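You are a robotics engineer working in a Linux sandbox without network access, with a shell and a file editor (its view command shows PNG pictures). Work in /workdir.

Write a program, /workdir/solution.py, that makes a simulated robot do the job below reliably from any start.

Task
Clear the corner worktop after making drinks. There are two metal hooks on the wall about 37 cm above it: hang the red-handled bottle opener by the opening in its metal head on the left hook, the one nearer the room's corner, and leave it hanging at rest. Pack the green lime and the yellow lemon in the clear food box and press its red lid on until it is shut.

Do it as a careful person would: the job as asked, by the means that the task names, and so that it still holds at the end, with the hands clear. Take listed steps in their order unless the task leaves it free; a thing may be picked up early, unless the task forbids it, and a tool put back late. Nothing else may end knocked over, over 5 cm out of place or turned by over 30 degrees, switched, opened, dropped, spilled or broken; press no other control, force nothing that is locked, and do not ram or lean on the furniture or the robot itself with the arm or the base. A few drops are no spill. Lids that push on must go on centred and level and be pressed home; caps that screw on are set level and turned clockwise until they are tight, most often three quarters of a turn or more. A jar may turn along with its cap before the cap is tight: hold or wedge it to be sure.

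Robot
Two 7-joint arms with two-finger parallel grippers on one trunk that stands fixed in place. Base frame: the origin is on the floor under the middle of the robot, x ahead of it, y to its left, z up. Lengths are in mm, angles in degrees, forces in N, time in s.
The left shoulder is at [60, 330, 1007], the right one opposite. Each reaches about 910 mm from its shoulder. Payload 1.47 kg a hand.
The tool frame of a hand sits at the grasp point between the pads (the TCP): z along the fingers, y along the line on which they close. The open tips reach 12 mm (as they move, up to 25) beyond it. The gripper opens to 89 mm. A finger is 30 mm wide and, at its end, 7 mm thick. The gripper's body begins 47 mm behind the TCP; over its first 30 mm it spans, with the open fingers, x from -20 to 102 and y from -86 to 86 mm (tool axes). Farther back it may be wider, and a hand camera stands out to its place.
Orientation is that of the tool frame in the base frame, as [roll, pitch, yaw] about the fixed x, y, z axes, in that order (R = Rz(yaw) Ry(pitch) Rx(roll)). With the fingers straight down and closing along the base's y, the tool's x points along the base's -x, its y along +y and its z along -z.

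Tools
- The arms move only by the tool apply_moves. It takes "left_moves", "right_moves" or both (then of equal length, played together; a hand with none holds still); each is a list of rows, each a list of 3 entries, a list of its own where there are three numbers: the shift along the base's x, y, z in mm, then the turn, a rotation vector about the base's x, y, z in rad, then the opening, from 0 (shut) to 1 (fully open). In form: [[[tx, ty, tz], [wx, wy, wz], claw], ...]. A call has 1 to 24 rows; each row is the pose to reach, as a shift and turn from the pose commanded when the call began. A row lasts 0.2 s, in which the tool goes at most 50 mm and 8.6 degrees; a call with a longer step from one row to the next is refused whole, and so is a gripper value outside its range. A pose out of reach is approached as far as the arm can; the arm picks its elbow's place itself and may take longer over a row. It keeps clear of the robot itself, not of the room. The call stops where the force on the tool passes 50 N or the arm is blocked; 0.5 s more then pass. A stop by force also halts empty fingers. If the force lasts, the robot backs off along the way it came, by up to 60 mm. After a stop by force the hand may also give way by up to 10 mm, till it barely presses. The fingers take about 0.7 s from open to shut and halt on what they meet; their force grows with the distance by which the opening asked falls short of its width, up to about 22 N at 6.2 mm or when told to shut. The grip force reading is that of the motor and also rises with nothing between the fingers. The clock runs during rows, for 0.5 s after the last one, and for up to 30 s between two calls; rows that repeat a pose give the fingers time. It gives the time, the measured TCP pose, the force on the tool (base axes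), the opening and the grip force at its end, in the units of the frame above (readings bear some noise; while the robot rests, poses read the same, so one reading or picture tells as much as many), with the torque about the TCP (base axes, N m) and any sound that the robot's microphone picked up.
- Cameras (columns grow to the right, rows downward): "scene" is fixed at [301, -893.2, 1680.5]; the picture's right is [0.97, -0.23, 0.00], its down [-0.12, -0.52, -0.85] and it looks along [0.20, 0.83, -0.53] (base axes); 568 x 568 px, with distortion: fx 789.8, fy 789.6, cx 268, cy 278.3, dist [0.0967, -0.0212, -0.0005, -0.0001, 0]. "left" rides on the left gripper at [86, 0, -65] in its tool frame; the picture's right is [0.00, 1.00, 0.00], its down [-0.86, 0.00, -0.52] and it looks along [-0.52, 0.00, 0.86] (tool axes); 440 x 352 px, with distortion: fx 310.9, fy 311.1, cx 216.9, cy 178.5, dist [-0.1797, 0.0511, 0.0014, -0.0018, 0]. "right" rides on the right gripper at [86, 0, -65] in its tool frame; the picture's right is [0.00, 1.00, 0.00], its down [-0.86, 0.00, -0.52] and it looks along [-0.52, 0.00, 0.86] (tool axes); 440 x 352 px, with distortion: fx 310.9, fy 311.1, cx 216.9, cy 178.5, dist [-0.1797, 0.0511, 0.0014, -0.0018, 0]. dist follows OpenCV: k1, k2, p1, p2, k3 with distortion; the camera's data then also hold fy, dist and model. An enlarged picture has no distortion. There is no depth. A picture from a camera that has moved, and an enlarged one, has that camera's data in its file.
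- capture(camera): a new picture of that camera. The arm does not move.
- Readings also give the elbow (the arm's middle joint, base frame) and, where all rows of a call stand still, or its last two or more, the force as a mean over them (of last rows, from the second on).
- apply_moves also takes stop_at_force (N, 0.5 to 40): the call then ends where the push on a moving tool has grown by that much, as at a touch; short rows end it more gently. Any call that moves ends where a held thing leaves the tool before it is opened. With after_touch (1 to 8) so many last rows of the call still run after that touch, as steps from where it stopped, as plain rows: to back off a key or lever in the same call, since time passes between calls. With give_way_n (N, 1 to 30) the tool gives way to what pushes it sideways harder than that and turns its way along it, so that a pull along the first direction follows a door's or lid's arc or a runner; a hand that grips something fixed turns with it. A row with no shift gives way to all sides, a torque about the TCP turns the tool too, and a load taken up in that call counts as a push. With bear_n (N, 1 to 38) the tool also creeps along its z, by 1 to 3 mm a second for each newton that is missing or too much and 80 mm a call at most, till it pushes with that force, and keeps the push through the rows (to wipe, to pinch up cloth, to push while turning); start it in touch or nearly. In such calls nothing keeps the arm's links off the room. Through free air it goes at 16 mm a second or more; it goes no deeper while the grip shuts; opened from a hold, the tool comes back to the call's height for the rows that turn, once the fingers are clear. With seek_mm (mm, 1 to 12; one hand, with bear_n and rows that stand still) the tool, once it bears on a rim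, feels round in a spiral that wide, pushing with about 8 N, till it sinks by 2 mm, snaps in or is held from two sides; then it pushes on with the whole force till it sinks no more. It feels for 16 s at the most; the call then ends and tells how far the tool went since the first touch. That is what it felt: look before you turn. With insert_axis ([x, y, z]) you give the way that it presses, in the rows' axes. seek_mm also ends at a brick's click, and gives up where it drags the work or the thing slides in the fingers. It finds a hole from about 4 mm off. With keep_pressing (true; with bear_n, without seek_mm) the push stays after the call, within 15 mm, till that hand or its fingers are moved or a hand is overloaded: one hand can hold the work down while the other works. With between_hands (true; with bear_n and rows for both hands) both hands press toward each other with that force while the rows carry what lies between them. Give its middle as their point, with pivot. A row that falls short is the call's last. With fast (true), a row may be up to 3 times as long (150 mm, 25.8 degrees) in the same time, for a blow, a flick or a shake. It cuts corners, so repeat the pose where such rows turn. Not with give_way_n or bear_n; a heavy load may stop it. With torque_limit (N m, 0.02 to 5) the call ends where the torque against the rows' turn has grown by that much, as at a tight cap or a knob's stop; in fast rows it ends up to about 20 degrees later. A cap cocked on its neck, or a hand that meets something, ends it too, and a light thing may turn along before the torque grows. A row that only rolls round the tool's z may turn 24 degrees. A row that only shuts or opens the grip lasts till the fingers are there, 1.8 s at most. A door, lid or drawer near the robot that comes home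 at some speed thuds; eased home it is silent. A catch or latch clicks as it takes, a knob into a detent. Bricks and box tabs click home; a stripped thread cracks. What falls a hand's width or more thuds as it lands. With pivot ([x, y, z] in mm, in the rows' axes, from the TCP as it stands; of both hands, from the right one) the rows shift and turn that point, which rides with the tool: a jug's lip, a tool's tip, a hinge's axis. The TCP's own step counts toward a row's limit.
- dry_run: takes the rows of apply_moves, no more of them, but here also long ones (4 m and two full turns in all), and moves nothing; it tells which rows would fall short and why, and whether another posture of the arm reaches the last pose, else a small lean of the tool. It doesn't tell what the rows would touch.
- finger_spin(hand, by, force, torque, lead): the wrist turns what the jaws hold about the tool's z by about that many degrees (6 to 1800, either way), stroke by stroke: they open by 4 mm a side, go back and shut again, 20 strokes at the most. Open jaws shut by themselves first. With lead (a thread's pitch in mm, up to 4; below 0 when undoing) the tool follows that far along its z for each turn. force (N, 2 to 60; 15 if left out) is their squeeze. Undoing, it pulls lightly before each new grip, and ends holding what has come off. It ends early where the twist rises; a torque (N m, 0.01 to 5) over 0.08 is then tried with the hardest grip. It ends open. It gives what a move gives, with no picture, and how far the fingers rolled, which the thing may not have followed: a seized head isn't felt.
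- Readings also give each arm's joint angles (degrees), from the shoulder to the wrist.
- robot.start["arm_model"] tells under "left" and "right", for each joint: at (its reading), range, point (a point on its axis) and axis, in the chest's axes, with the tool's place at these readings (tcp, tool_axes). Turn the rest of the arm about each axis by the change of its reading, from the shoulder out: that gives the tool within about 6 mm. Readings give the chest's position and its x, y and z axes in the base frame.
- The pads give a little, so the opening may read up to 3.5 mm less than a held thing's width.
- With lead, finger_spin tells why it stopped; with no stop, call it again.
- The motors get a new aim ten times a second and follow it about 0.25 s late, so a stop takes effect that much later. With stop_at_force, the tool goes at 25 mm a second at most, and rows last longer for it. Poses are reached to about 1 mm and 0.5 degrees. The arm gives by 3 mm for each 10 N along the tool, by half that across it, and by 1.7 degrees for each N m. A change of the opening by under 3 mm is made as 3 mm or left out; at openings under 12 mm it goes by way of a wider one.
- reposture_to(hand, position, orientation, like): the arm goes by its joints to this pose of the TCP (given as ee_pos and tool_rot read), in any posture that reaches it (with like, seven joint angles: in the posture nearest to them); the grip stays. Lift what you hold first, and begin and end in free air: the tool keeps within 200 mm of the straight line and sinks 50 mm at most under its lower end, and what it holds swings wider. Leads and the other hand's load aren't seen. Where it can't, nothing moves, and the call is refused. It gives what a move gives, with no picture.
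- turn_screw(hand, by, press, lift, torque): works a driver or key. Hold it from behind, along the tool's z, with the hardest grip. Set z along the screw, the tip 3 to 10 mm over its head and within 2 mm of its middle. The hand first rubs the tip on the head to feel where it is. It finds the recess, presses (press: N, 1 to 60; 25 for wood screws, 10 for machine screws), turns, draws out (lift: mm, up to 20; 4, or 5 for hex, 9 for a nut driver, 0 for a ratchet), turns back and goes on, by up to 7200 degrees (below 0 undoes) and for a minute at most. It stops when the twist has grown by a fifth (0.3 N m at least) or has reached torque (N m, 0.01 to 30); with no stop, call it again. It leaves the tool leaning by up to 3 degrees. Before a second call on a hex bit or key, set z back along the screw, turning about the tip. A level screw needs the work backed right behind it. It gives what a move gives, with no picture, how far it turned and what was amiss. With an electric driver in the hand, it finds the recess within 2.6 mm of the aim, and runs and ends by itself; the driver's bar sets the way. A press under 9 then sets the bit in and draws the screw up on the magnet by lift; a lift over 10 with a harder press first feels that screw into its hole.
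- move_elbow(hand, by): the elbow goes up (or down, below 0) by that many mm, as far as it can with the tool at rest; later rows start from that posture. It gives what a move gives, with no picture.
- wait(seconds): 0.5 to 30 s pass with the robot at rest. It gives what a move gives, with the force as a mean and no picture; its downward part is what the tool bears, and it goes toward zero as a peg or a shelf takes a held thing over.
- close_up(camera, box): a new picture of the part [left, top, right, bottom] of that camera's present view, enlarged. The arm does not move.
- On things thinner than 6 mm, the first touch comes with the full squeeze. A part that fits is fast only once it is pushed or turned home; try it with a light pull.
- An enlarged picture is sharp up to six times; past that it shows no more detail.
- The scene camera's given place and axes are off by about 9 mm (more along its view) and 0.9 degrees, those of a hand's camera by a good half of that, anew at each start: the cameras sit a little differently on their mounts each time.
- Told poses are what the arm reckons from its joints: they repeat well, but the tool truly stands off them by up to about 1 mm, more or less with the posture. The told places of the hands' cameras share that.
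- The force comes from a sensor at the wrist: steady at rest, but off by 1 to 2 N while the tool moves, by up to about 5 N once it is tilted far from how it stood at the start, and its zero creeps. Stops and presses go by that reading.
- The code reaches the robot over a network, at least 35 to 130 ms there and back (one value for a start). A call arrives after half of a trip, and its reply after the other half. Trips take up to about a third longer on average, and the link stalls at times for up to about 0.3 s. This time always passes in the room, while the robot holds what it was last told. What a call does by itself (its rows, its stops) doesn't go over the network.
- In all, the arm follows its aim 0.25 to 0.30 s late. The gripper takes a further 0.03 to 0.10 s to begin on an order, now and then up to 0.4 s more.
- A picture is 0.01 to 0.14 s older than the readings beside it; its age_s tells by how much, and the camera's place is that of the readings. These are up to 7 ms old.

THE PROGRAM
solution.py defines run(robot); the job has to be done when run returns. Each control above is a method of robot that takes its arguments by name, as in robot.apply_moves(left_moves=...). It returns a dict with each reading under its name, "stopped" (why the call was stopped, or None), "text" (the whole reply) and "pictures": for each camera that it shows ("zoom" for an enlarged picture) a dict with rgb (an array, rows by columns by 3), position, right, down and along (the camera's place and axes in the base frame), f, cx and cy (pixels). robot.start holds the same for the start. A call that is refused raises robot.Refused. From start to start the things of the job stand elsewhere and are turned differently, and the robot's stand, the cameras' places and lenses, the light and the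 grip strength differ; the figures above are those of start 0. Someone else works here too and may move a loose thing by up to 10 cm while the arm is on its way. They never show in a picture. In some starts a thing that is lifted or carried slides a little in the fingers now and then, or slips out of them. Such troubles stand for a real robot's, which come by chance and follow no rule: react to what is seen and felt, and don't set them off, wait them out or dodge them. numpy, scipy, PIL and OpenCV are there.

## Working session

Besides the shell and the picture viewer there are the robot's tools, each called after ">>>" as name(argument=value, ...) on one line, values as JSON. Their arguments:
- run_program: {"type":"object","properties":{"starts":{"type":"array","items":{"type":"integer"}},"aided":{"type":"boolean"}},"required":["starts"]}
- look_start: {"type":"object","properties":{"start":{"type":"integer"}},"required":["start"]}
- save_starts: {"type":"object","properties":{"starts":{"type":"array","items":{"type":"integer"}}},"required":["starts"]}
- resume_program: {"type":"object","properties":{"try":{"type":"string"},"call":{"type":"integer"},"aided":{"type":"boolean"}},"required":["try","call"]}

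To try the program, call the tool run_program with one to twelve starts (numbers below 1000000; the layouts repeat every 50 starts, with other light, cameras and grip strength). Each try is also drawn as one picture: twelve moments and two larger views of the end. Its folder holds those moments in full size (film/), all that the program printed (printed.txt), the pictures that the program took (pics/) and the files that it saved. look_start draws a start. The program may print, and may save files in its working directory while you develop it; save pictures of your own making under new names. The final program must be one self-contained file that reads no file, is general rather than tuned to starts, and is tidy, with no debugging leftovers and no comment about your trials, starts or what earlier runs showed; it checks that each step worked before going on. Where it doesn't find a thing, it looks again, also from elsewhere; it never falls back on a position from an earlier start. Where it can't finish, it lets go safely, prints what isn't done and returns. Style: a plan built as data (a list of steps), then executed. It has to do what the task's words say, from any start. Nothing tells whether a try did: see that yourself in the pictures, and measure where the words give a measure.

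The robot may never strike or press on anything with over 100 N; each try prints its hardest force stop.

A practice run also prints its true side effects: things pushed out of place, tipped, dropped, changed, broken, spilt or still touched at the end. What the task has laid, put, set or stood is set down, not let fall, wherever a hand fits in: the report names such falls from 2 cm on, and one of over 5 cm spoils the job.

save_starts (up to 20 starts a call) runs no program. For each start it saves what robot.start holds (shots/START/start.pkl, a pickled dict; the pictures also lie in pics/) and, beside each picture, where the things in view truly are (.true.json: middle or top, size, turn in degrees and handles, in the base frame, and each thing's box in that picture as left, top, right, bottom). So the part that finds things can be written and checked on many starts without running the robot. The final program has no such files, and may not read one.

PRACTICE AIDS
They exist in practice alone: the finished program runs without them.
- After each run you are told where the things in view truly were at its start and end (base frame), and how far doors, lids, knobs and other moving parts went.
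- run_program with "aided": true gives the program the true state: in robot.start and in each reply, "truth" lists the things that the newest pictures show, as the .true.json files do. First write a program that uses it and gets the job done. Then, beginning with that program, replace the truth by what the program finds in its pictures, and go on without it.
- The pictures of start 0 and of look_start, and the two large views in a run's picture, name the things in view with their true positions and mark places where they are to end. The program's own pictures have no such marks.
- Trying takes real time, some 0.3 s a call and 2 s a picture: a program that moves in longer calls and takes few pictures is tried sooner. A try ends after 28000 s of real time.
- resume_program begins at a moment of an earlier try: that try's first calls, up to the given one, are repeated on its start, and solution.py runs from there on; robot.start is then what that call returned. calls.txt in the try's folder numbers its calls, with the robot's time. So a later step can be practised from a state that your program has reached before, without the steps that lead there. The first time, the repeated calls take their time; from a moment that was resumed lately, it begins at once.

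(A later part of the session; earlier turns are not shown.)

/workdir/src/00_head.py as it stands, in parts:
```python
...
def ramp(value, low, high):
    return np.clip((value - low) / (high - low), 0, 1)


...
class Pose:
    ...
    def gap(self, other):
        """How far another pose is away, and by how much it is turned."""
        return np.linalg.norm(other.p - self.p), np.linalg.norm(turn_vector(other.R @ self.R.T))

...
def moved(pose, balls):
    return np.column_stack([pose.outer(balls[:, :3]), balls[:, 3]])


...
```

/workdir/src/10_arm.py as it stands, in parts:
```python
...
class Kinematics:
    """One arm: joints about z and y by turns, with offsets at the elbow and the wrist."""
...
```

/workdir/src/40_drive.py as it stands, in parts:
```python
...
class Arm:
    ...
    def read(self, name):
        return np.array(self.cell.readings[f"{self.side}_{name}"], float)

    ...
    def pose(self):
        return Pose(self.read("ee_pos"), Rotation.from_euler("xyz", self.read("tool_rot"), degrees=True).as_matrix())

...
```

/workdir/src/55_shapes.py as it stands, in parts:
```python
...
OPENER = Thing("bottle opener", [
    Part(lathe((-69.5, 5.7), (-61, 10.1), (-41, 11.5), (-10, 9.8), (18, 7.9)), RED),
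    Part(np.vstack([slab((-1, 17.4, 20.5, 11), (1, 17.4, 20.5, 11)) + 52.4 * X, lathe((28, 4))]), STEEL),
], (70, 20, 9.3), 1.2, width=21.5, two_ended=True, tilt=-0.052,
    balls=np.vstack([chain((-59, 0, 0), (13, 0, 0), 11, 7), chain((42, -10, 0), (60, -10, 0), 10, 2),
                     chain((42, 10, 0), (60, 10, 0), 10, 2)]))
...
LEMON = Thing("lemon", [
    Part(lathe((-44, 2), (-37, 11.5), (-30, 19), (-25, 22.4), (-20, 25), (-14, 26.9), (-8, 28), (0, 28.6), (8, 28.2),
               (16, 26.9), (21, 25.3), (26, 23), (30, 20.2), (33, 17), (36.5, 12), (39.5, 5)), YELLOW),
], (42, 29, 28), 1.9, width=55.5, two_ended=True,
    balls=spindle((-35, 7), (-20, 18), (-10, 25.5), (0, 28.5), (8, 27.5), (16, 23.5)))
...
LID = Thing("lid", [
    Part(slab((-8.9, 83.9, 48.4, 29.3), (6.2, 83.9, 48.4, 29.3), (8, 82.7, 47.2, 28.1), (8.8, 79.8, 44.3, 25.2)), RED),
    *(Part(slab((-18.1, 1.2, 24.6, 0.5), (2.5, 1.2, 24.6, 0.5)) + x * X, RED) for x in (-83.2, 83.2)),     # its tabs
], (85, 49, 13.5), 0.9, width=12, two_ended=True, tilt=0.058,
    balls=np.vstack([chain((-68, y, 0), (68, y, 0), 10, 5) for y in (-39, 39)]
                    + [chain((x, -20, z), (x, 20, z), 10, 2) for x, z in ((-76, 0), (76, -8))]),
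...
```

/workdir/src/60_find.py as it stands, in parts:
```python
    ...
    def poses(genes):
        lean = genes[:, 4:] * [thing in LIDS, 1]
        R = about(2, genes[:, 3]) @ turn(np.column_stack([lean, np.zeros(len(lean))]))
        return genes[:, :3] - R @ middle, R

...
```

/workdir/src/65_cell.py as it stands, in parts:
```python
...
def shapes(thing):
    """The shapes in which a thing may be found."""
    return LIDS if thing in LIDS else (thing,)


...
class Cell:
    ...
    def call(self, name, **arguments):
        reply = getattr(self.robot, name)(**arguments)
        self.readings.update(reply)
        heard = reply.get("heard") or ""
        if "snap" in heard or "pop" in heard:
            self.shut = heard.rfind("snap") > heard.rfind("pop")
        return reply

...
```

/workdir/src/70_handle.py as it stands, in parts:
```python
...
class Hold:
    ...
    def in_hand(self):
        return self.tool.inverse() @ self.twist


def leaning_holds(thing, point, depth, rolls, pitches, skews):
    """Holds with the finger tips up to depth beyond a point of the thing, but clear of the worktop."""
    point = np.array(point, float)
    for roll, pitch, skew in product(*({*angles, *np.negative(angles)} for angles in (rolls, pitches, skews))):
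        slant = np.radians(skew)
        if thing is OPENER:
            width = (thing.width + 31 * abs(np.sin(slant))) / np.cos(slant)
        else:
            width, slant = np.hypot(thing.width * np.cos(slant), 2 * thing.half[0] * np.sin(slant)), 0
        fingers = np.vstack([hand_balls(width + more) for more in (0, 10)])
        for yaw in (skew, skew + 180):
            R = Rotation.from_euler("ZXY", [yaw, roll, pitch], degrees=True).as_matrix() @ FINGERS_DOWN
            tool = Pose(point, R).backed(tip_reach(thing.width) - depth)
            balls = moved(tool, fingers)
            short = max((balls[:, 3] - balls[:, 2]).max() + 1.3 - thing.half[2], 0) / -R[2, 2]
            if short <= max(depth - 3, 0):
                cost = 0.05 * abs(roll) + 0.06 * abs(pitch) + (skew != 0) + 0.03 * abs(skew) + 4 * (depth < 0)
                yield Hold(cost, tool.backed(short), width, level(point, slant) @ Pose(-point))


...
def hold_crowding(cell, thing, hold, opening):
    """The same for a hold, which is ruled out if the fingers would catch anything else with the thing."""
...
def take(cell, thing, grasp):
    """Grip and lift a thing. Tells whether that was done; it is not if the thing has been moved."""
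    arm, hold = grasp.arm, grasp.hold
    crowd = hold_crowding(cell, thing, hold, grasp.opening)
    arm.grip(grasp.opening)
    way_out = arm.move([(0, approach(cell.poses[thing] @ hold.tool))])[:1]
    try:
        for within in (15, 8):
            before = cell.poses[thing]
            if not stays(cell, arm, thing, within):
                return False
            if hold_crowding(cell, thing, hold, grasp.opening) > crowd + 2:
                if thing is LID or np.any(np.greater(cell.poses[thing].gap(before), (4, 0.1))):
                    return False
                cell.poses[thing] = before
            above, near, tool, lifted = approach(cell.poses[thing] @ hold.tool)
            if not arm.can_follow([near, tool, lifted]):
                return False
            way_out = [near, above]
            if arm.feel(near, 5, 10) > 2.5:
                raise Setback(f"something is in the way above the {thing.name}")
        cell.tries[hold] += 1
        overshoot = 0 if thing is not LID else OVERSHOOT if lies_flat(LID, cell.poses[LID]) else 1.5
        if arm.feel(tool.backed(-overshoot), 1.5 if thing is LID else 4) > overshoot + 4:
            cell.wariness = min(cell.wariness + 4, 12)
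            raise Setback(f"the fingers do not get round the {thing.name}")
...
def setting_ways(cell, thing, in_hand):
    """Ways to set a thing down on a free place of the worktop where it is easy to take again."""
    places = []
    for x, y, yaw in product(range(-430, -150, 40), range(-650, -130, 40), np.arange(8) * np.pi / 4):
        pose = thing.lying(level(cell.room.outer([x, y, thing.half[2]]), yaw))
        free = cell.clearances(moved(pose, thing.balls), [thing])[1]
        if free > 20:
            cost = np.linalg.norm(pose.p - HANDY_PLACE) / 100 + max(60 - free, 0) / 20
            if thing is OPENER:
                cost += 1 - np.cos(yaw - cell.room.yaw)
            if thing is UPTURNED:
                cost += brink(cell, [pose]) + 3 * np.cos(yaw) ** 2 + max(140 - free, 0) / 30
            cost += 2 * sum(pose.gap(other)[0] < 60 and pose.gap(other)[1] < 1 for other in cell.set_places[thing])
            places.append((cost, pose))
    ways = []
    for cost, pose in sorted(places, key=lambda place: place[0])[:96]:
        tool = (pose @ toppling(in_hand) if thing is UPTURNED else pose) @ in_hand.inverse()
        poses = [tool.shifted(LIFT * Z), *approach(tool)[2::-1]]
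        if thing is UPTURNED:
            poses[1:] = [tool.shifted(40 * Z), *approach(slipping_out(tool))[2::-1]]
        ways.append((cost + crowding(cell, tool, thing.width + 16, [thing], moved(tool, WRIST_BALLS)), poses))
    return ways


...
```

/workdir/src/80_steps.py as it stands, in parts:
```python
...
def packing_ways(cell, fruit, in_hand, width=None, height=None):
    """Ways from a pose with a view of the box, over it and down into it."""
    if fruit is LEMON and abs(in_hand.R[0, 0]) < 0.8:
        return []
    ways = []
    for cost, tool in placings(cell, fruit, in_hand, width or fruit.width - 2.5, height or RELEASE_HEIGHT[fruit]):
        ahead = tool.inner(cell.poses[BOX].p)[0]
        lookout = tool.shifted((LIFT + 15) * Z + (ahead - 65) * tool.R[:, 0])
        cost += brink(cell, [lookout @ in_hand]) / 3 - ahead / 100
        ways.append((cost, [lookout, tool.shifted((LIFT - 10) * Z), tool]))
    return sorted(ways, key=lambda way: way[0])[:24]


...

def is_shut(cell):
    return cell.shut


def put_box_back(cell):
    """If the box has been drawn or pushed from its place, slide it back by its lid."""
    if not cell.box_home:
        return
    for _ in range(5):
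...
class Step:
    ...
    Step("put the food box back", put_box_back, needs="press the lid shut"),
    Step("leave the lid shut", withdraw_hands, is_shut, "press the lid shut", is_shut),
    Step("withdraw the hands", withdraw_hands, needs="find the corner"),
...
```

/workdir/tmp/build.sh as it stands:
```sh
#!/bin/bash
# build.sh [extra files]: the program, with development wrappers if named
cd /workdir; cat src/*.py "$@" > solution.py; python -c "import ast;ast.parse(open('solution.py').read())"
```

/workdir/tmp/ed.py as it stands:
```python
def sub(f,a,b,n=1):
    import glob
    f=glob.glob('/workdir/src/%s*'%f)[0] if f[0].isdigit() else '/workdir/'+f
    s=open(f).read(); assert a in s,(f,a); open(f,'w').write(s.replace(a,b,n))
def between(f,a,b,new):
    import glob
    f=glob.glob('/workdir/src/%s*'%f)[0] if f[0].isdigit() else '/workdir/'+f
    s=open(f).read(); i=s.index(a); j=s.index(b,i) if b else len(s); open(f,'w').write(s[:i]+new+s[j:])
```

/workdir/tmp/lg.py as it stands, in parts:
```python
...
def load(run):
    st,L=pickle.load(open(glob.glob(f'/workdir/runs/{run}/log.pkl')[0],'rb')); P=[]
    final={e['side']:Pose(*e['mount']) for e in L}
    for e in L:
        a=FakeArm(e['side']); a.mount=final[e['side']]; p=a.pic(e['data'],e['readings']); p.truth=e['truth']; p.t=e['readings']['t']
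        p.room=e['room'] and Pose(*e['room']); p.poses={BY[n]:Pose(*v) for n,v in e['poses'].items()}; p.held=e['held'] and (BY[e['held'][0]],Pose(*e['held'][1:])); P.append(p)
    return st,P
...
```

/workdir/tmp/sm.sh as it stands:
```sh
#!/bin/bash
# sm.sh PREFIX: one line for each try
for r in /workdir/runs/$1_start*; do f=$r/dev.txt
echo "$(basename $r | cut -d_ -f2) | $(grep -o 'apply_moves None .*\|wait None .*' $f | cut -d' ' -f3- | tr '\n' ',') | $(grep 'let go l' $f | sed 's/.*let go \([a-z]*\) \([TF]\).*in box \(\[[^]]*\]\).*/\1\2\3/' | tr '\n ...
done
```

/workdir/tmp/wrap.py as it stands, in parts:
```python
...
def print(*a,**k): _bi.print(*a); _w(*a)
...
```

>>> run_program(starts=[2,6,9,19,22,28,31,44], aided=true)

```text
start 2: the program ran to its end; ended at 733 s after 394 calls; force stops 0; side effects: none; picture: runs/055_start2/film.png
truly, at the start (base frame, mm): bottle opener middle [522.0, 317.0, 812.0], turned 93.0 degrees; left corner hook top [803.0, 208.0, 1172.0], turned -90.0 degrees; lime middle [650.0, 301.0, 823.0], turned -179.0 degrees; food box middle [621.0, 164.0, 830.0], turned -162.0 degrees; lemon middle [596.0, 3.0, 828.0], turned 97.0 degrees
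truly, at the end (base frame, mm): bottle opener middle [522.0, 317.0, 812.0], turned 93.0 degrees; left corner hook top [803.0, 208.0, 1172.0], turned -90.0 degrees; food box middle [549.0, 177.0, 830.0], turned -159.0 degrees; light switch middle [405.0, 490.0, 1236.0], turned to 6.0 degrees (shut -6.0, open 6.0)
truly, parts that move: right pan cupboard door turns from 0 (shut) to 100 (open) degrees: 0 at the start, 0 to 0 on the way, 0 at the end; light switch turns from -6 (shut) to 6 (open) degrees: 6 at the start, 6 to 6 on the way, 6 at the end
Setback: the fingers do not get round the lime.
Setback: the lid slipped out of the hand.
Setback: the lid slipped out of the hand.
Setback: the lid slipped out of the hand.
Setback: the upturned lid slipped out of the hand.
Setback: the upturned lid slipped out of the hand.
Setback: the upturned lid slipped out of the hand.
END real 731s

start 6: the program ran to its end; ended at 412 s after 220 calls; force stops 0; side effects: none; picture: runs/055_start6/film.png
truly, at the start (base frame, mm): bottle opener middle [481.0, 247.0, 812.0], turned 29.0 degrees; lime middle [392.0, 352.0, 823.0], turned 88.0 degrees; food box middle [506.0, 79.0, 830.0], turned -62.0 degrees; lemon middle [733.0, 150.0, 828.0], turned -96.0 degrees; light switch middle [455.0, 490.0, 1236.0], turned to 6.0 degrees (shut -6.0, open 6.0); lid middle [509.0, -80.0, 813.0], turned 0.0 degrees
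truly, at the end (base frame, mm): bottle opener middle [481.0, 247.0, 812.0], turned 29.0 degrees; lime middle [504.0, 57.0, 827.0], turned -22.0 degrees; food box middle [498.0, 82.0, 830.0], turned -62.0 degrees; lemon middle [480.0, 110.0, 833.0], turned 57.0 degrees; light switch middle [455.0, 490.0, 1236.0], turned to 6.0 degrees (shut -6.0, open 6.0)
truly, parts that move: light switch turns from -6 (shut) to 6 (open) degrees: 6 at the start, 6 to 6 on the way, 6 at the end; left pan cupboard door turns from 0 (shut) to 88 (open) degrees: 0 at the start, 0 to 0 on the way, 0 at the end; right pan cupboard door turns from 0 (shut) to 100 (open) degrees: 0 at the start, 0 to 0 on the way, 0 at the end
Setback: the lid does not stay shut.
END real 411s

start 9: the program ran to its end; ended at 313 s after 164 calls; force stops 0; side effects: none; picture: runs/055_start9/film.png
truly, at the start (base frame, mm): bottle opener middle [661.0, 279.0, 812.0], turned 52.0 degrees; left corner hook top [903.0, 158.0, 1172.0], turned -90.0 degrees; lime middle [530.0, 230.0, 823.0], turned 0.0 degrees; food box middle [513.0, 46.0, 830.0], turned -136.0 degrees; lemon middle [856.0, 93.0, 828.0], turned -8.0 degrees; light switch middle [505.0, 440.0, 1236.0], turned to 6.0 degrees (shut -6.0, open 6.0)
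truly, at the end (base frame, mm): bottle opener middle [661.0, 279.0, 812.0], turned 52.0 degrees; left corner hook top [903.0, 158.0, 1172.0], turned -90.0 degrees; food box middle [506.0, 44.0, 830.0], turned -136.0 degrees; light switch middle [505.0, 440.0, 1236.0], turned to 6.0 degrees (shut -6.0, open 6.0)
truly, parts that move: light switch turns from -6 (shut) to 6 (open) degrees: 6 at the start, 6 to 6 on the way, 6 at the end; left pan cupboard door turns from 0 (shut) to 88 (open) degrees: 0 at the start, 0 to 0 on the way, 0 at the end
END real 305s

start 19: the program ran to its end; ended at 454 s after 247 calls; force stops 0; side effects: none; picture: runs/055_start19/film.png
truly, at the start (base frame, mm): bottle opener middle [696.0, 143.0, 812.0], turned -128.0 degrees; left corner hook top [853.0, 158.0, 1172.0], turned -90.0 degrees; lime middle [507.0, 339.0, 823.0], turned -8.0 degrees; food box middle [458.0, 76.0, 830.0], turned -42.0 degrees; lemon middle [722.0, -68.0, 828.0], turned 90.0 degrees
truly, at the end (base frame, mm): bottle opener middle [696.0, 143.0, 812.0], turned -128.0 degrees; left corner hook top [853.0, 158.0, 1172.0], turned -90.0 degrees; lime middle [526.0, 100.0, 827.0], turned 103.0 degrees; food box middle [501.0, 126.0, 830.0], turned -47.0 degrees; lemon middle [483.0, 148.0, 833.0], turned -175.0 degrees; light switch middle [455.0, 440.0, 1236.0], turned to 6.0 degrees (shut -6.0, open 6.0)
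truly, parts that move: right pan cupboard door turns from 0 (shut) to 100 (open) degrees: 0 at the start, 0 to 0 on the way, 0 at the end; light switch turns from -6 (shut) to 6 (open) degrees: 6 at the start, 6 to 6 on the way, 6 at the end
Setback: the food box is not to be seen.
END real 460s

start 22: the program ran to its end; ended at 350 s after 190 calls; force stops 0; side effects: none; picture: runs/055_start22/film.png
truly, at the start (base frame, mm): bottle opener middle [729.0, 146.0, 812.0], turned -72.0 degrees; left corner hook top [903.0, 158.0, 1172.0], turned -90.0 degrees; lime middle [611.0, 346.0, 823.0], turned -87.0 degrees; food box middle [526.0, 91.0, 830.0], turned 173.0 degrees; lemon middle [853.0, 3.0, 828.0], turned -2.0 degrees; light switch middle [505.0, 440.0, 1236.0], turned to 6.0 degrees (shut -6.0, open 6.0)
truly, at the end (base frame, mm): bottle opener middle [729.0, 146.0, 812.0], turned -72.0 degrees; left corner hook top [903.0, 158.0, 1172.0], turned -90.0 degrees; lime middle [551.0, 96.0, 827.0], turned -39.0 degrees; food box middle [522.0, 93.0, 830.0], turned 172.0 degrees; lemon middle [493.0, 95.0, 833.0], turned 127.0 degrees; light switch middle [505.0, 440.0, 1236.0], turned to 6.0 degrees (shut -6.0, open 6.0)
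truly, parts that move: light switch turns from -6 (shut) to 6 (open) degrees: 6 at the start, 6 to 6 on the way, 6 at the end; right sliding door slides from 0 (shut) to 560 (open) mm: 0 at the start, 0 to 0 on the way, 0 at the end
END real 336s

start 28: the program ran to its end; ended at 325 s after 176 calls; force stops 0; side effects: none; picture: runs/055_start28/film.png
truly, at the start (base frame, mm): bottle opener middle [641.0, 247.0, 812.0], turned 164.0 degrees; left corner hook top [853.0, 158.0, 1172.0], turned -90.0 degrees; lime middle [486.0, 254.0, 823.0], turned 0.0 degrees; food box middle [528.0, 48.0, 830.0], turned -98.0 degrees; lemon middle [674.0, 4.0, 828.0], turned 86.0 degrees; light switch middle [455.0, 440.0, 1236.0], turned to 6.0 degrees (shut -6.0, open 6.0)
truly, at the end (base frame, mm): bottle opener middle [641.0, 247.0, 812.0], turned 164.0 degrees; left corner hook top [853.0, 158.0, 1172.0], turned -90.0 degrees; food box middle [522.0, 47.0, 830.0], turned -98.0 degrees; light switch middle [455.0, 440.0, 1236.0], turned to 6.0 degrees (shut -6.0, open 6.0)
truly, parts that move: light switch turns from -6 (shut) to 6 (open) degrees: 6 at the start, 6 to 6 on the way, 6 at the end; left pan cupboard door turns from 0 (shut) to 88 (open) degrees: 0 at the start, 0 to 0 on the way, 0 at the end
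END real 321s

start 31: the program ran to its end; ended at 486 s after 257 calls; force stops 0; side effects: none; picture: runs/055_start31/film.png
truly, at the start (base frame, mm): bottle opener middle [746.0, 328.0, 812.0], turned 24.0 degrees; lime middle [562.0, 331.0, 823.0], turned 85.0 degrees; food box middle [455.0, 85.0, 830.0], turned 166.0 degrees; lemon middle [738.0, 69.0, 828.0], turned 87.0 degrees; light switch middle [455.0, 440.0, 1236.0], turned to 6.0 degrees (shut -6.0, open 6.0)
truly, at the end (base frame, mm): bottle opener middle [746.0, 328.0, 812.0], turned 24.0 degrees; food box middle [458.0, 81.0, 830.0], turned 168.0 degrees; light switch middle [455.0, 440.0, 1236.0], turned to 6.0 degrees (shut -6.0, open 6.0)
truly, parts that move: light switch turns from -6 (shut) to 6 (open) degrees: 6 at the start, 6 to 6 on the way, 6 at the end
Setback: the lid slipped out of the hand.
END real 480s

start 44: the program ran to its end; ended at 368 s after 202 calls; force stops 0; side effects: none; picture: runs/055_start44/film.png
truly, at the start (base frame, mm): bottle opener middle [631.0, 219.0, 812.0], turned 57.0 degrees; left corner hook top [803.0, 158.0, 1172.0], turned -90.0 degrees; lime middle [391.0, 331.0, 823.0], turned -4.0 degrees; food box middle [439.0, 76.0, 830.0], turned 119.0 degrees; lemon middle [656.0, -185.0, 828.0], turned -93.0 degrees; light switch middle [405.0, 440.0, 1236.0], turned to 6.0 degrees (shut -6.0, open 6.0)
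truly, at the end (base frame, mm): bottle opener middle [631.0, 219.0, 812.0], turned 57.0 degrees; left corner hook top [803.0, 158.0, 1172.0], turned -90.0 degrees; lime middle [418.0, 98.0, 827.0], turned -28.0 degrees; food box middle [434.0, 72.0, 830.0], turned 118.0 degrees; lemon middle [448.0, 48.0, 833.0], turned -26.0 degrees; light switch middle [405.0, 440.0, 1236.0], turned to 6.0 degrees (shut -6.0, open 6.0)
truly, parts that move: light switch turns from -6 (shut) to 6 (open) degrees: 6 at the start, 6 to 6 on the way, 6 at the end; left pan cupboard door turns from 0 (shut) to 88 (open) degrees: 0 at the start, 0 to 0 on the way, 0 at the end; right pan cupboard door turns from 0 (shut) to 100 (open) degrees: 0 at the start, 0 to 0 on the way, 0 at the end
END real 370s
```

```bash
cd /workdir/tmp; ./sm.sh 055 | cut -c1-170; for s in 2 19; do echo "== $s"; W=140 ./d 055_start$s "STEP set-up lemon" | grep "STEP\|LIES\|grasp l[ie]m\|let go\|Setback\|DRAG\|SET DOWN\|feel\|! \|food box" | awk '/STEP pack the lime/{on=1} /STEP put the lid/{on=0} on||/LIES/' | head -36; done
```

```text
start19 | snap, | lemonT[-116.2 -1.9 -2.5] limeT[-41.9 72.6 -7.3] limeT[-0.3 0.2 0.2] limeT[-29.8 -2.7 0.4] lemonT[31.1 -0.9 12.5] lidT[-0. 1.7 30.8]  | drag 0 set 1 near
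start2 | snap, | lemonT[40.5 -72.5 -0.1] limeT[43.5 74.9 -5.9] limeT[31. -2.4 -0.1] lemonT[-25.6 0.2 12.4] lidT[1. -2.2 30.5]  | drag 0 set 3 near 3 ref 0 shun 0 cf 0 ns 
start22 | snap, | lemonT[7.2 78.5 0.4] limeT[-108.4 -12.7 -6.6] limeT[-31.4 -3.1 0.2] lemonT[31.3 0. 12.5] lidT[-0.1 2. 30.7]  | drag 0 set 0 near 0 ref 0 shun 0 cf 1 ns 
start28 | snap, | lemonT[40.8 79.9 0.8] limeT[2. -70.7 43.4] limeT[-28.8 -3.1 0.4] lemonT[30.9 0.2 12.3] lidT[-0.5 2.5 30.6]  | drag 0 set 0 near 0 ref 0 shun 0 cf 1 ns 0
start31 | snap, | lemonT[-26. 76.6 -1.9] limeT[-106.8 -8. -6.9] limeT[-26.8 -3.8 -0.1] limeT[-30. -2.3 -0.5] lemonT[25. -0.2 11.5] lidT[-0. 2.3 29.9]  | drag 0 set 0 near
start44 | snap, | lemonT[21.6 -76.6 -2.6] limeT[-37. 73.6 -6.8] limeT[28.7 -3. 0.2] lemonT[-29.5 0.6 11.9] lidT[0.3 3. 32.7]  | drag 0 set 0 near 1 ref 0 shun 0 cf 0 ns 0
start6 | snap,pop,snap,pop,snap,pop,snap,pop,snap, | lemonT[-21.6 -77.9 -3. ] limeT[-4.3 72.8 -7. ] limeT[-30.8 -3.1 0.7] lemonT[32.9 2.1 11.6] lidT[-0.3 1.7 30.3]  | dra
start9 | snap, | lemonT[115.6 2.6 24.3] limeT[-8. -72. -7.6] limeT[27.7 -3.1 -0.5] lemonT[-31.1 -0. 12. ] lidT[0.4 3.1 30.8]  | drag 0 set 0 near 0 ref 0 shun 0 cf 0 ns 0
== 2
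  85.8 LIES lemon [40.4 -76.4 -2.2] -7.853058082107368
 137.8 LIES lime [42.1 74.7 -6.1] 5.0639146088569635
 137.8 STEP pack the lime (real 133s, call 75)
 137.8 grasp lime ('left', [0.0, 0.0, -1.0], 'k0', 'o79') 2.0s
 144.1 #10 food box seen 0.93/0.83 [550. 179.8 829.8] moved 74 err [2. 1.8 -0.2] 0°
 153.8 feel left 38.6 [0.5 -0.4 38.6] [638.5 245. 876.6] [-0.1 -0.1 0.4]
Setback: the fingers do not get round the lime.
 158.2 #12 food box seen 0.99/1.00 [548.1 178.9 830.5] moved 0 err [-0.9 0.9 0.5] 1°
 165.8 grasp lime ('left', [0.0, 0.0, -1.0], 'k0', 'o68') 1.3s
 190.3 #18 food box seen 1.00/0.44 [549.3 179.2 829.1] moved 1 err [0.3 1.2 -0.9] 1°
 192.2 #19 food box seen 0.95/0.64 [548.4 179.9 829.4] moved 1 err [-0.6 1.9 -0.6] 1°
 201.5 let go lime True w 43.6->49.6 [578.4 188. 829.2] in box [31. -2.4 -0.1] [-0.2 -0.4 0.1]
 206.7 #20 food box seen 1.00/1.00 [548.1 178.8 830.5] moved 0 err [-0.9 0.8 0.5] 1°
 206.7 STEP pack the lemon (real 202s, call 116)
 206.7 grasp lemon ('left', [0.0, 0.0, -1.0], 'k0', 'o78') 0.7s
 231.3 #23 food box seen 1.00/0.47 [547.7 178.5 829.7] moved 4 err [-1.3 0.5 -0.3] 0°
 233.3 #24 food box seen 0.97/0.76 [548.6 177.7 829.8] moved 1 err [-0.4 -0.3 -0.2] 0°
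 242.4 let go lemon True w 54.0->60.0 [524.4 169.4 842.2] in box [-25.6 0.2 12.4] [-0.2 -0.3 0.2]
 247.6 #25 food box seen 1.00/1.00 [548.5 177.5 830.6] moved 0 err [-0.5 0.5 0.6] -0°
== 19
  86.6 LIES lemon [-115. -1.8 -2.3] 16.64389147750143
 150.8 LIES lime [-41. 71.9 -7.2] -20.33731869859007
 150.8 STEP pack the lime (real 147s, call 81)
 150.8 grasp lime ('left', [0.0, 0.0, -1.0], 'k0', 'o79') 2.3s
 180.1 #12 food box NOT SEEN 0.34/0.76 [420.3 75.7 830.2] moved 39 err [-77.7 -42.3 0.2] -0°
 182.6 #13 food box NOT SEEN 0.38/0.71 [368.7 127. 830.1] moved 104 err [-129.3 9. 0.1] 44°
Setback: the food box is not to be seen.
 182.6 SET DOWN lime
 194.0 feel left 11.8 [0.3 0. 11.8] [447.5 78.4 839.3] [-0.6 0.5 0.6]
 195.4 let go lime True w 50.4->66.5 [447.6 78.1 822.8] in box [-0.3 0.2 0.2]
 201.9 #14 food box seen 1.00/1.00 [501.3 122.2 830.1] err [-0.7 0.2 0.1] -0°
 204.9 #15 food box seen 0.99/1.00 [501.9 122.7 829.6] moved 0 err [-0.1 0.7 -0.4] -0°
 204.9 grasp lime ('left', [0.0, 0.0, -1.0], 'k0', 'o79') 1.3s
 239.9 #18 food box seen 1.00/0.52 [503.3 123.1 830.2] moved 2 err [1.3 1.1 0.2] 0°
 241.9 #19 food box seen 0.98/0.73 [503.9 124.2 829.6] moved 1 err [1.9 2.2 -0.4] 0°
 251.2 let go lime True w 50.0->56.0 [526.6 104.7 830. ] in box [-29.8 -2.7 0.4] [-0.1 -0.3 0.2]
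 258.9 #20 food box seen 0.99/1.00 [503.5 122.5 830. ] moved 0 err [0.5 0.5 0. ] 0°
 258.9 STEP pack the lemon (real 252s, call 139)
 258.9 grasp lemon ('right', [0.0, 0.0, -1.0], 'k0', 'o78') 3.6s
 300.9 #23 food box seen 1.00/0.48 [502.8 121.7 829.2] moved 1 err [-0.2 -0.3 -0.8] 0°
 302.9 #24 food box seen 1.00/0.68 [503.3 122.5 829.9] moved 1 err [0.3 0.5 -0.1] 0°
 312.1 let go lemon True w 54.2->59.8 [482.2 145.4 842.4] in box [31.1 -0.9 12.5] [-0.4 0.7 -0.5]
 319.8 #25 food box seen 1.00/1.00 [504.3 124.9 830.1] moved 0 err [0.3 -0.1 0.1] 0°
```

```bash
cd /workdir/tmp; W=140 ./d 055_start6 "STEP pack the lemon" | head -70
```

```text
 215.9 STEP pack the lemon (real 206s, call 118)
 215.9 grasp lemon ('left', [-0.43, -0.52, -0.74], 'k0', 'o66') 0.6s
 225.9 #20 lemon seen 0.87/1.00 [582.8 98.7 828.1] moved 1 err [-1.2 2.7 0.1] 4°
 230.4 #21 lemon seen 0.75/1.00 [583. 98.5 827.7] moved 1 err [-1. 2.5 -0.3] 9°
 243.6 #22 in hand 0.89 [-0.3 -1. 24.6] [-4.7 155.2 57.1] w 52.0 err [3.5 2. 0.1] 6°
 243.6 #22 food box seen 1.00/0.47 [505.4 76.1 829.6] moved 3 err [-0.6 0.1 -0.4] -0°
 243.6 #22 lime seen 0.99/0.50 [514.4 52.2 826.9] moved 1 err [-0.6 0.2 -0.1] 6°
 245.4 #23 in hand 0.93 [-0.9 -0.7 25.4] [-4.6 154. 56.7] w 52.0 err [3.9 3. -0.8] 6°
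 245.4 #23 food box seen 1.00/0.70 [505.6 75.9 829.2] moved 1 err [-0.4 -0.1 -0.8] 0°
 245.4 #23 lime seen 0.99/1.00 [515. 51. 827.] moved 1 err [-0. -1. -0.] -1°
 255.2 let go lemon True w 52.0->58.5 [488.4 104. 840.9] in box [32.9 2.1 11.6] [-0.4 0. 0.5]
 260.7 #24 food box seen 1.00/1.00 [501.8 78.3 829.9] moved 5 err [-0.2 -0.7 -0.1] -0°
 260.7 #24 food box seen 1.00/1.00 [501.8 78.3 829.9] moved 0 err [-0.2 -0.7 -0.1] -0°
 260.7 #24 lemon seen 0.77/1.00 [485.7 108.5 831.8] moved 5 err [2.7 0.5 -1.2] 11°
 260.7 STEP put the lid on (real 249s, call 144)
 260.7 grasp lid ('left', [0.06, -0.0, -1.0], 'k0', 'o40') 0.2s
 270.4 #25 lid seen 0.85/0.94 [509.4 -80.5 814.4] moved 1 err [0.4 -0.5 1.4] 0°
 274.8 #26 lid seen 0.97/0.90 [509.6 -80.7 813.4] moved 1 err [0.6 -0.7 0.4] -0°
 282.2 feel left 5.5 [-0.1 -0.2 5.5] [520.1 -120.4 843.1] [-0.3 -0.2 0.4]
 288.1 #27 in hand 0.90 [-12. -42.4 30.2] [179.9 0.1 -0.6] w 11.9 err [-0.3 -0.6 0. ] -0°
 288.1 #27 food box seen 1.00/0.66 [502.3 78.7 830. ] moved 1 err [0.3 -0.3 0. ] -0°
 288.1 #27 lime seen 0.74/1.00 [513.9 53.5 827. ] moved 1 err [1.9 -0.5 0. ] -1°
 300.5 feel left 5.5 [0.9 0.1 5.5] [469.8 46.6 890.6] [-0.5 -0.3 0.4]
 300.5 #28 in hand 0.94 [-12.1 -42.4 30.1] [-179.8 -0. 0.3] w 11.9 err [-0.1 -0.4 -0.7] -0°
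 302.4 let go lid True w 11.9->24.1 [500.9 77.6 860.3] in box [-0.3 1.7 30.3] [0. -0.5 0. ]
 309.6 STEP press the lid shut (real 300s, call 172)
 313.8 #30 lid seen 1.00/0.90 [501.3 78.4 860.7] moved 1 err [0.3 -0.6 -0.3] -0°
 322.4 feel left 6.6 [0.1 -0.3 6.6] [500.8 77.8 889.8] [-0.1 -0.5 0.6]
 328.3 ! apply_moves None snap
 330.3 ! apply_moves None pop
 338.9 feel left 6.6 [0.4 0. 6.6] [501.1 78.1 889.8] [-0.3 -0.1 0.8]
 341.9 ! apply_moves None snap
 341.9 bear 38 [504.3 76.2 887.8] [-10. 5.1 36.9]
 345.9 ! apply_moves None pop
 352.1 feel left 6.7 [-0.7 0.1 6.6] [500. 78.2 889.8] [0.2 -0.1 0.5]
 355.1 ! apply_moves None snap
 355.1 bear 38 [503.8 76. 887.7] [-10.8 5.9 38.5]
 359.1 ! apply_moves None pop
 365.1 feel left 6.7 [-0.4 -0.1 6.7] [500.3 78. 889.9] [0. -0.6 0.4]
 368.1 ! apply_moves None snap
 368.1 bear 38 [503.1 76.3 887.7] [-12.5 7. 39. ]
 372.1 ! apply_moves None pop
Setback: the lid does not stay shut.
 385.5 #32 lid seen 1.00/0.91 [499.5 81.4 860.8] moved 1 err [0.5 0.4 -0.2] 0°
 394.1 feel left 6.6 [-0.6 0. 6.5] [498. 80.7 889.7] [0. -0.7 0.4]
 400.1 ! apply_moves None snap
 408.5 STEP put the food box back (real 407s, call 218)
 408.5 STEP leave the lid shut (real 407s, call 218)
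 412.1 STEP withdraw the hands (real 411s, call 220)
END real 411s
```

```bash
cd /workdir/runs; for r in 04[3-9]* 05*; do [ -f $r/dev.txt ] || continue; n=$(grep -c "None pop" $r/dev.txt); g=$(grep "grasp lemon (" $r/dev.txt | tail -1 | sed 's/.*\[\(.*\)\].*/\1/' | awk -F, '{print $3}'); l=$(grep "let go lemon" $r/dev.txt | tail -1 | sed 's/.*w \([0-9.]*\)->.*/\1/'); [ -n "$g" ] && echo "$r pops $n tilt $g w $l"; done | awk '$3>0 || $5>-0.9' | column -c 160; cd ../tmp; python - <<'E'
import pickle
T=pickle.load(open('/workdir/runs/055_start2/trace.pkl','rb')); print(type(T),len(T),str(T[0])[:300])
E
grep -n "_TRACE" wrap.py | cut -c1-200
```

```text
<class 'list'> 319 (1, 'apply_moves', 'right', array([ 0.76794487, -0.06108652,  0.10471976,  1.2950343 ,  0.00698132,
        1.90764487, -2.26892803]), array([ 0.76794487, -0.06108652,  0.10471976,  1.2950343 ,  0.00698132,
        1.90764487, -2.26892803]), None, None, 1.4, 88.8, False)
6:_LOG=[]; _TRUE={}; _T0=_tm.time(); _STATES=[]; _TRACE=[]; _N=[0]
19:            _TRACE.append((_N[0],name,x,was[x],a.q,kw.get('like'),rep.get('stopped'),s.readings['t'],a.width,'stop_at_force' in kw))
121:        _pk.dump(({k:v for k,v in robot.start.items()},_LOG),open('log.pkl','wb')); _pk.dump(_TRACE,open('trace.pkl','wb')); _pk.dump(_STATES,open('states.pkl','wb')); print('END real %.0fs'%(_tm.bash: column: command not found
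```

```bash
cd /workdir/runs; for r in 04[3-9]* 05*; do [ -f $r/dev.txt ] || continue; n=$(grep -c "None pop" $r/dev.txt); g=$(grep "grasp lemon (" $r/dev.txt | tail -1 | sed 's/.*\[\(.*\)\].*/\1/' | awk -F, '{print $3}'); l=$(grep "let go lemon" $r/dev.txt | tail -1 | sed 's/.*w \([0-9.]*\)->.*/\1/'); s=$(grep -c "None snap" $r/dev.txt);  [ -n "$g" -a $s -gt 0 ] && echo "$r pops $n tilt $g w $l"; done > /tmp/pops.txt; wc -l < /tmp/pops.txt; awk '$3>0' /tmp/pops.txt; awk '{k=($5>-0.8)?"40":($5>-0.9)?"30":($5>-0.99)?"15":"0"; n[k]++; p[k]+=($3>0)} END{for(k in n) print k,n[k],p[k]}' /tmp/pops.txt; cd ../tmp; python - <<'E'
import sys; sys.argv=['x']
exec(open('/workdir/tmp/lg.py').read().split("if __name__")[0])
T=pickle.load(open('/workdir/runs/055_start2/trace.pkl','rb'))
st,_=pickle.load(open('/workdir/runs/055_start2/log.pkl','rb')); K=Kinematics(st,'left')
for e in T:
    if 147<e[7]<157: print(e[0],e[1],e[7],K.pose(e[4]).p,e[9],(e[6] or '')[:140])
E
W=150 ./d 055_start2 "STEP pack the lime" | head -12
```

```text
65
052_start105 pops 1 tilt  -0.87 w 54.3
053_start210 pops 1 tilt  -0.87 w 53.9
055_start6 pops 4 tilt  -0.74 w 52.0
0 15 0
15 28 0
30 11 2
40 11 1
79 apply_moves 148.7 [637.4 245.9 887.7] True 
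81 apply_moves 150.7 [638.2 244.3 888. ] True 
82 apply_moves 152.6 [637.8 244.4 876.4] True stopped in row 7 (left hand): the force on the tool changed by as much as was asked; the commanded pose now lies on the row's line, as far a
83 apply_moves 153.8 [638.4 244.1 876.5] True stopped in row 3 (left hand): the force on the tool changed by as much as was asked; the commanded pose now lies on the row's line, as far a
84 apply_moves 154.6 [637.3 244.9 887.6] False 
85 apply_moves 155.8 [638.1 244.9 952.7] False 
 137.8 STEP pack the lime (real 133s, call 75)
 137.8 grasp lime ('left', [0.0, 0.0, -1.0], 'k0', 'o79') 2.0s
 144.1 #10 food box seen 0.93/0.83 [550. 179.8 829.8] moved 74 err [2. 1.8 -0.2] 0°
 144.1 #10 lime seen 0.99/1.00 [639.4 245.2 823.2] moved 1 err [-0.6 0.2 0.2] 3°
 148.7 #11 lime seen 1.00/1.00 [639.2 246.3 823.2] moved 1 err [-0.8 1.3 0.2] 6°
 153.8 feel left 38.6 [0.5 -0.4 38.6] [638.5 245. 876.6] [-0.1 -0.1 0.4]
Setback: the fingers do not get round the lime.
 158.2 #12 food box seen 0.99/1.00 [548.1 178.9 830.5] moved 0 err [-0.9 0.9 0.5] 1°
 165.8 #15 inspect lime 0.92 (array([638.6, 244.3, 822.9]), 'tilt 0', 'err [-1.4 -0.7 -0.1] 4°')
 165.8 grasp lime ('left', [0.0, 0.0, -1.0], 'k0', 'o68') 1.3s
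 172.9 #16 lime seen 0.96/1.00 [639.9 244.8 823.4] moved 1 err [-0.1 -0.2 0.4] -3°
 177.4 #17 lime seen 0.96/1.00 [640.6 245.4 823.7] moved 1 err [0.6 0.4 0.7] -4°
```

```bash
cd /workdir/tmp; export OMP_NUM_THREADS=1; python - <<'E'
from ed import *
sub('70','''            if hold_crowding(cell, thing, hold, grasp.opening) > crowd + 2:
                if thing is LID or np.any(np.greater(cell.poses[thing].gap(before), (4, 0.1))):
                    return False
                cell.poses[thing] = before
''','''            if hold_crowding(cell, thing, hold, grasp.opening) > crowd + 2:
                if thing is LID or np.any(np.greater(cell.poses[thing].gap(before), (4, 0.1))):
                    return False
                cell.poses[thing] = before
                if hold_crowding(cell, thing, hold, grasp.opening) > crowd + 5:
                    return False
''')
sub('70','''Tells whether that was done; it is not if the thing has been moved."""
    arm, hold''','''Tells whether that was done; it is not if the thing or a neighbour has been moved."""
    arm, hold''')
sub('70','''    places = []
    for x, y, yaw in product(range(-430''','''    places = []
    unsure = [pose.p for other, pose in cell.missing.items()
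              if other is not shapes(thing)[0] and not cell.poses.keys() & set(shapes(other))]
    for x, y, yaw in product(range(-430''')
sub('70','''            if thing is OPENER:
                cost += 1 - np.cos''','''            cost += sum(4 * ramp(np.linalg.norm((pose.p - place)[:2]), 240, 140) for place in unsure)
            if thing is OPENER:
                cost += 1 - np.cos''')
sub('80','''    """Ways from a pose with a view of the box, over it and down into it."""
    if fruit is LEMON and abs(in_hand.R[0, 0]) < 0.8:
        return []
''','''    """Ways from a pose with a view of the box, over it and down into it.

    The lemon has to go in about as it lay: tipped or rolled, it stands too high for the lid.
    """
    if fruit is LEMON and (abs(in_hand.R[0, 0]) < 0.8 or abs(in_hand.R[1, 2]) > 0.4):
        return []
''')
sub('80','''def is_shut(cell):
    return cell.shut
''','''def is_shut(cell):
    return cell.shut


def stays_shut(cell):
    cell.call("wait", seconds=10)
    return cell.shut
''')
sub('80','Step("leave the lid shut", withdraw_hands, is_shut, "press the lid shut", is_shut)','Step("leave the lid shut", withdraw_hands, stays_shut, "press the lid shut", is_shut)')
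E
grep -n "_call\|def _p\b" wrap.py | head; python ev10.py lemon 16 25 1 | cut -c1-110
```

```text
11:def _p(c,*a): _w('%6.1f'%c.readings['t'],*a)
12:_call=Cell.call
13:def _call2(s,name,**kw):
15:    try: rep=_call(s,name,**kw)
32:Cell.call=_call2
start11 back xy -55 -650 gap 7 d -26: set right cost 3.3 open 78 crowd 0.0 z [ 0.5 -0.4 -0.8]
start12 back xy -71 -91 gap 24 d -20: pack left cost 1.5 open 78 crowd 0.0 z [ 0.2 -0.2 -0.9]
start15 side xy -460 -49 gap 7 d 18: set right cost 6.0 open 78 crowd 0.0 z [ 0.   0.6 -0.8]
start17 side xy -244 -47 gap 6 d 17: set left cost 6.0 open 78 crowd 0.0 z [ 0.   0.6 -0.8]
start19 back xy -61 -611 gap 13 d 27: pack right cost 2.5 open 66 crowd 0.5 z [-0.5 -0.2 -0.8]
start2 back xy -65 -489 gap 20 d 1: set right cost 1.5 open 78 crowd 0.0 z [ 0.  -0.5 -0.9]
start20 back xy -54 -435 gap 9 d -8: set left cost 6.0 open 78 crowd 0.0 z [-0.  -0.6 -0.8]
start21 back xy -69 -525 gap 22 d 16: set right cost 1.5 open 78 crowd 0.0 z [ 0.  -0.5 -0.9]
start4 side xy -153 -65 gap 25 d -10: pack left cost 0.8 open 70 crowd 0.3 z [ 0.   0.3 -1. ]
start6 back xy -52 -193 gap 7 d 6: set left cost 6.0 open 78 crowd 0.0 z [ 0.  -0.6 -0.8]
start8 back xy -52 -570 gap 5 d 19: set right cost 6.0 open 78 crowd 0.0 z [-0.  -0.6 -0.8]
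start9 side xy -487 -53 gap 12 d 6: set right cost 6.0 open 78 crowd 0.0 z [ 0.   0.6 -0.8]
start122 side xy -421 -65 gap 24 d -18: pack left cost 1.5 open 78 crowd 0.1 z [-0.2  0.2 -0.9]
start126 back xy -68 -503 gap 21 d 18: pack left cost 2.5 open 78 crowd 1.0 z [-0.5 -0.2 -0.8]
start127 back xy -55 -144 gap 9 d 12: set left cost 6.0 open 78 crowd 0.0 z [-0.  -0.6 -0.8]
start128 back xy -66 -633 gap 20 d -9: set right cost 1.5 open 78 crowd 0.0 z [ 0.  -0.5 -0.9]
```

```bash
cd /workdir/tmp; export OMP_NUM_THREADS=1; python - <<'E'
from ed import *
sub('80','if fruit is LEMON and (abs(in_hand.R[0, 0]) < 0.8 or abs(in_hand.R[1, 2]) > 0.4):','if fruit is LEMON and abs(in_hand.R[2, 2]) < 0.9:')
E
python ev10.py lemon 16 35 0 | cut -c1-110; ./build.sh tmp/wrap.py
```

```text
start11 back xy -67 -650 gap 9 d -83: set right cost 2.5 open 78 crowd 0.0 z [ 0.5 -0.2 -0.8]
start12 back xy -89 -91 gap 33 d -64: pack left cost 0.7 open 78 crowd 0.0 z [ 0.2 -0.  -1. ]
start15 side xy -460 -60 gap 10 d 57: pack left cost 1.5 open 78 crowd 0.0 z [ 0.2  0.2 -0.9]
start17 side xy -244 -57 gap 8 d 54: pack left cost 1.5 open 78 crowd 0.0 z [ 0.2  0.2 -0.9]
start19 back xy -76 -611 gap 18 d 86: set right cost 1.8 open 78 crowd 0.0 z [-0.5  0.  -0.9]
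start2 back xy -73 -489 gap 28 d 3: set left cost 1.5 open 78 crowd 0.0 z [ 0.  -0.5 -0.9]
start20 back xy -59 -435 gap 12 d -24: set left cost 2.2 open 78 crowd 0.0 z [ 0.2 -0.5 -0.8]
start21 back xy -85 -525 gap 31 d 50: pack right cost 1.5 open 78 crowd 0.0 z [-0.2 -0.2 -0.9]
start4 side xy -153 -79 gap 35 d -33: pack left cost 0.8 open 78 crowd 0.0 z [ 0.   0.3 -1. ]
start6 back xy -57 -193 gap 10 d 19: set left cost 2.2 open 78 crowd 0.2 z [-0.2 -0.5 -0.8]
start8 back xy -62 -570 gap 7 d 59: set right cost 2.5 open 78 crowd 0.0 z [-0.5 -0.2 -0.8]
start9 side xy -487 -59 gap 17 d 18: pack left cost 1.5 open 66 crowd 0.7 z [ 0.2  0.2 -0.9]
start122 side xy -421 -83 gap 33 d -56: pack left cost 0.7 open 78 crowd 0.0 z [-0.2  0.  -1. ]
start126 back xy -84 -503 gap 30 d 56: pack right cost 1.5 open 78 crowd 0.0 z [-0.2 -0.2 -0.9]
start127 back xy -63 -144 gap 13 d 36: pack left cost 1.5 open 70 crowd 0.3 z [-0.2 -0.2 -0.9]
start128 back xy -77 -633 gap 29 d -28: pack right cost 0.8 open 78 crowd 0.0 z [-0.  -0.3 -1. ]
```

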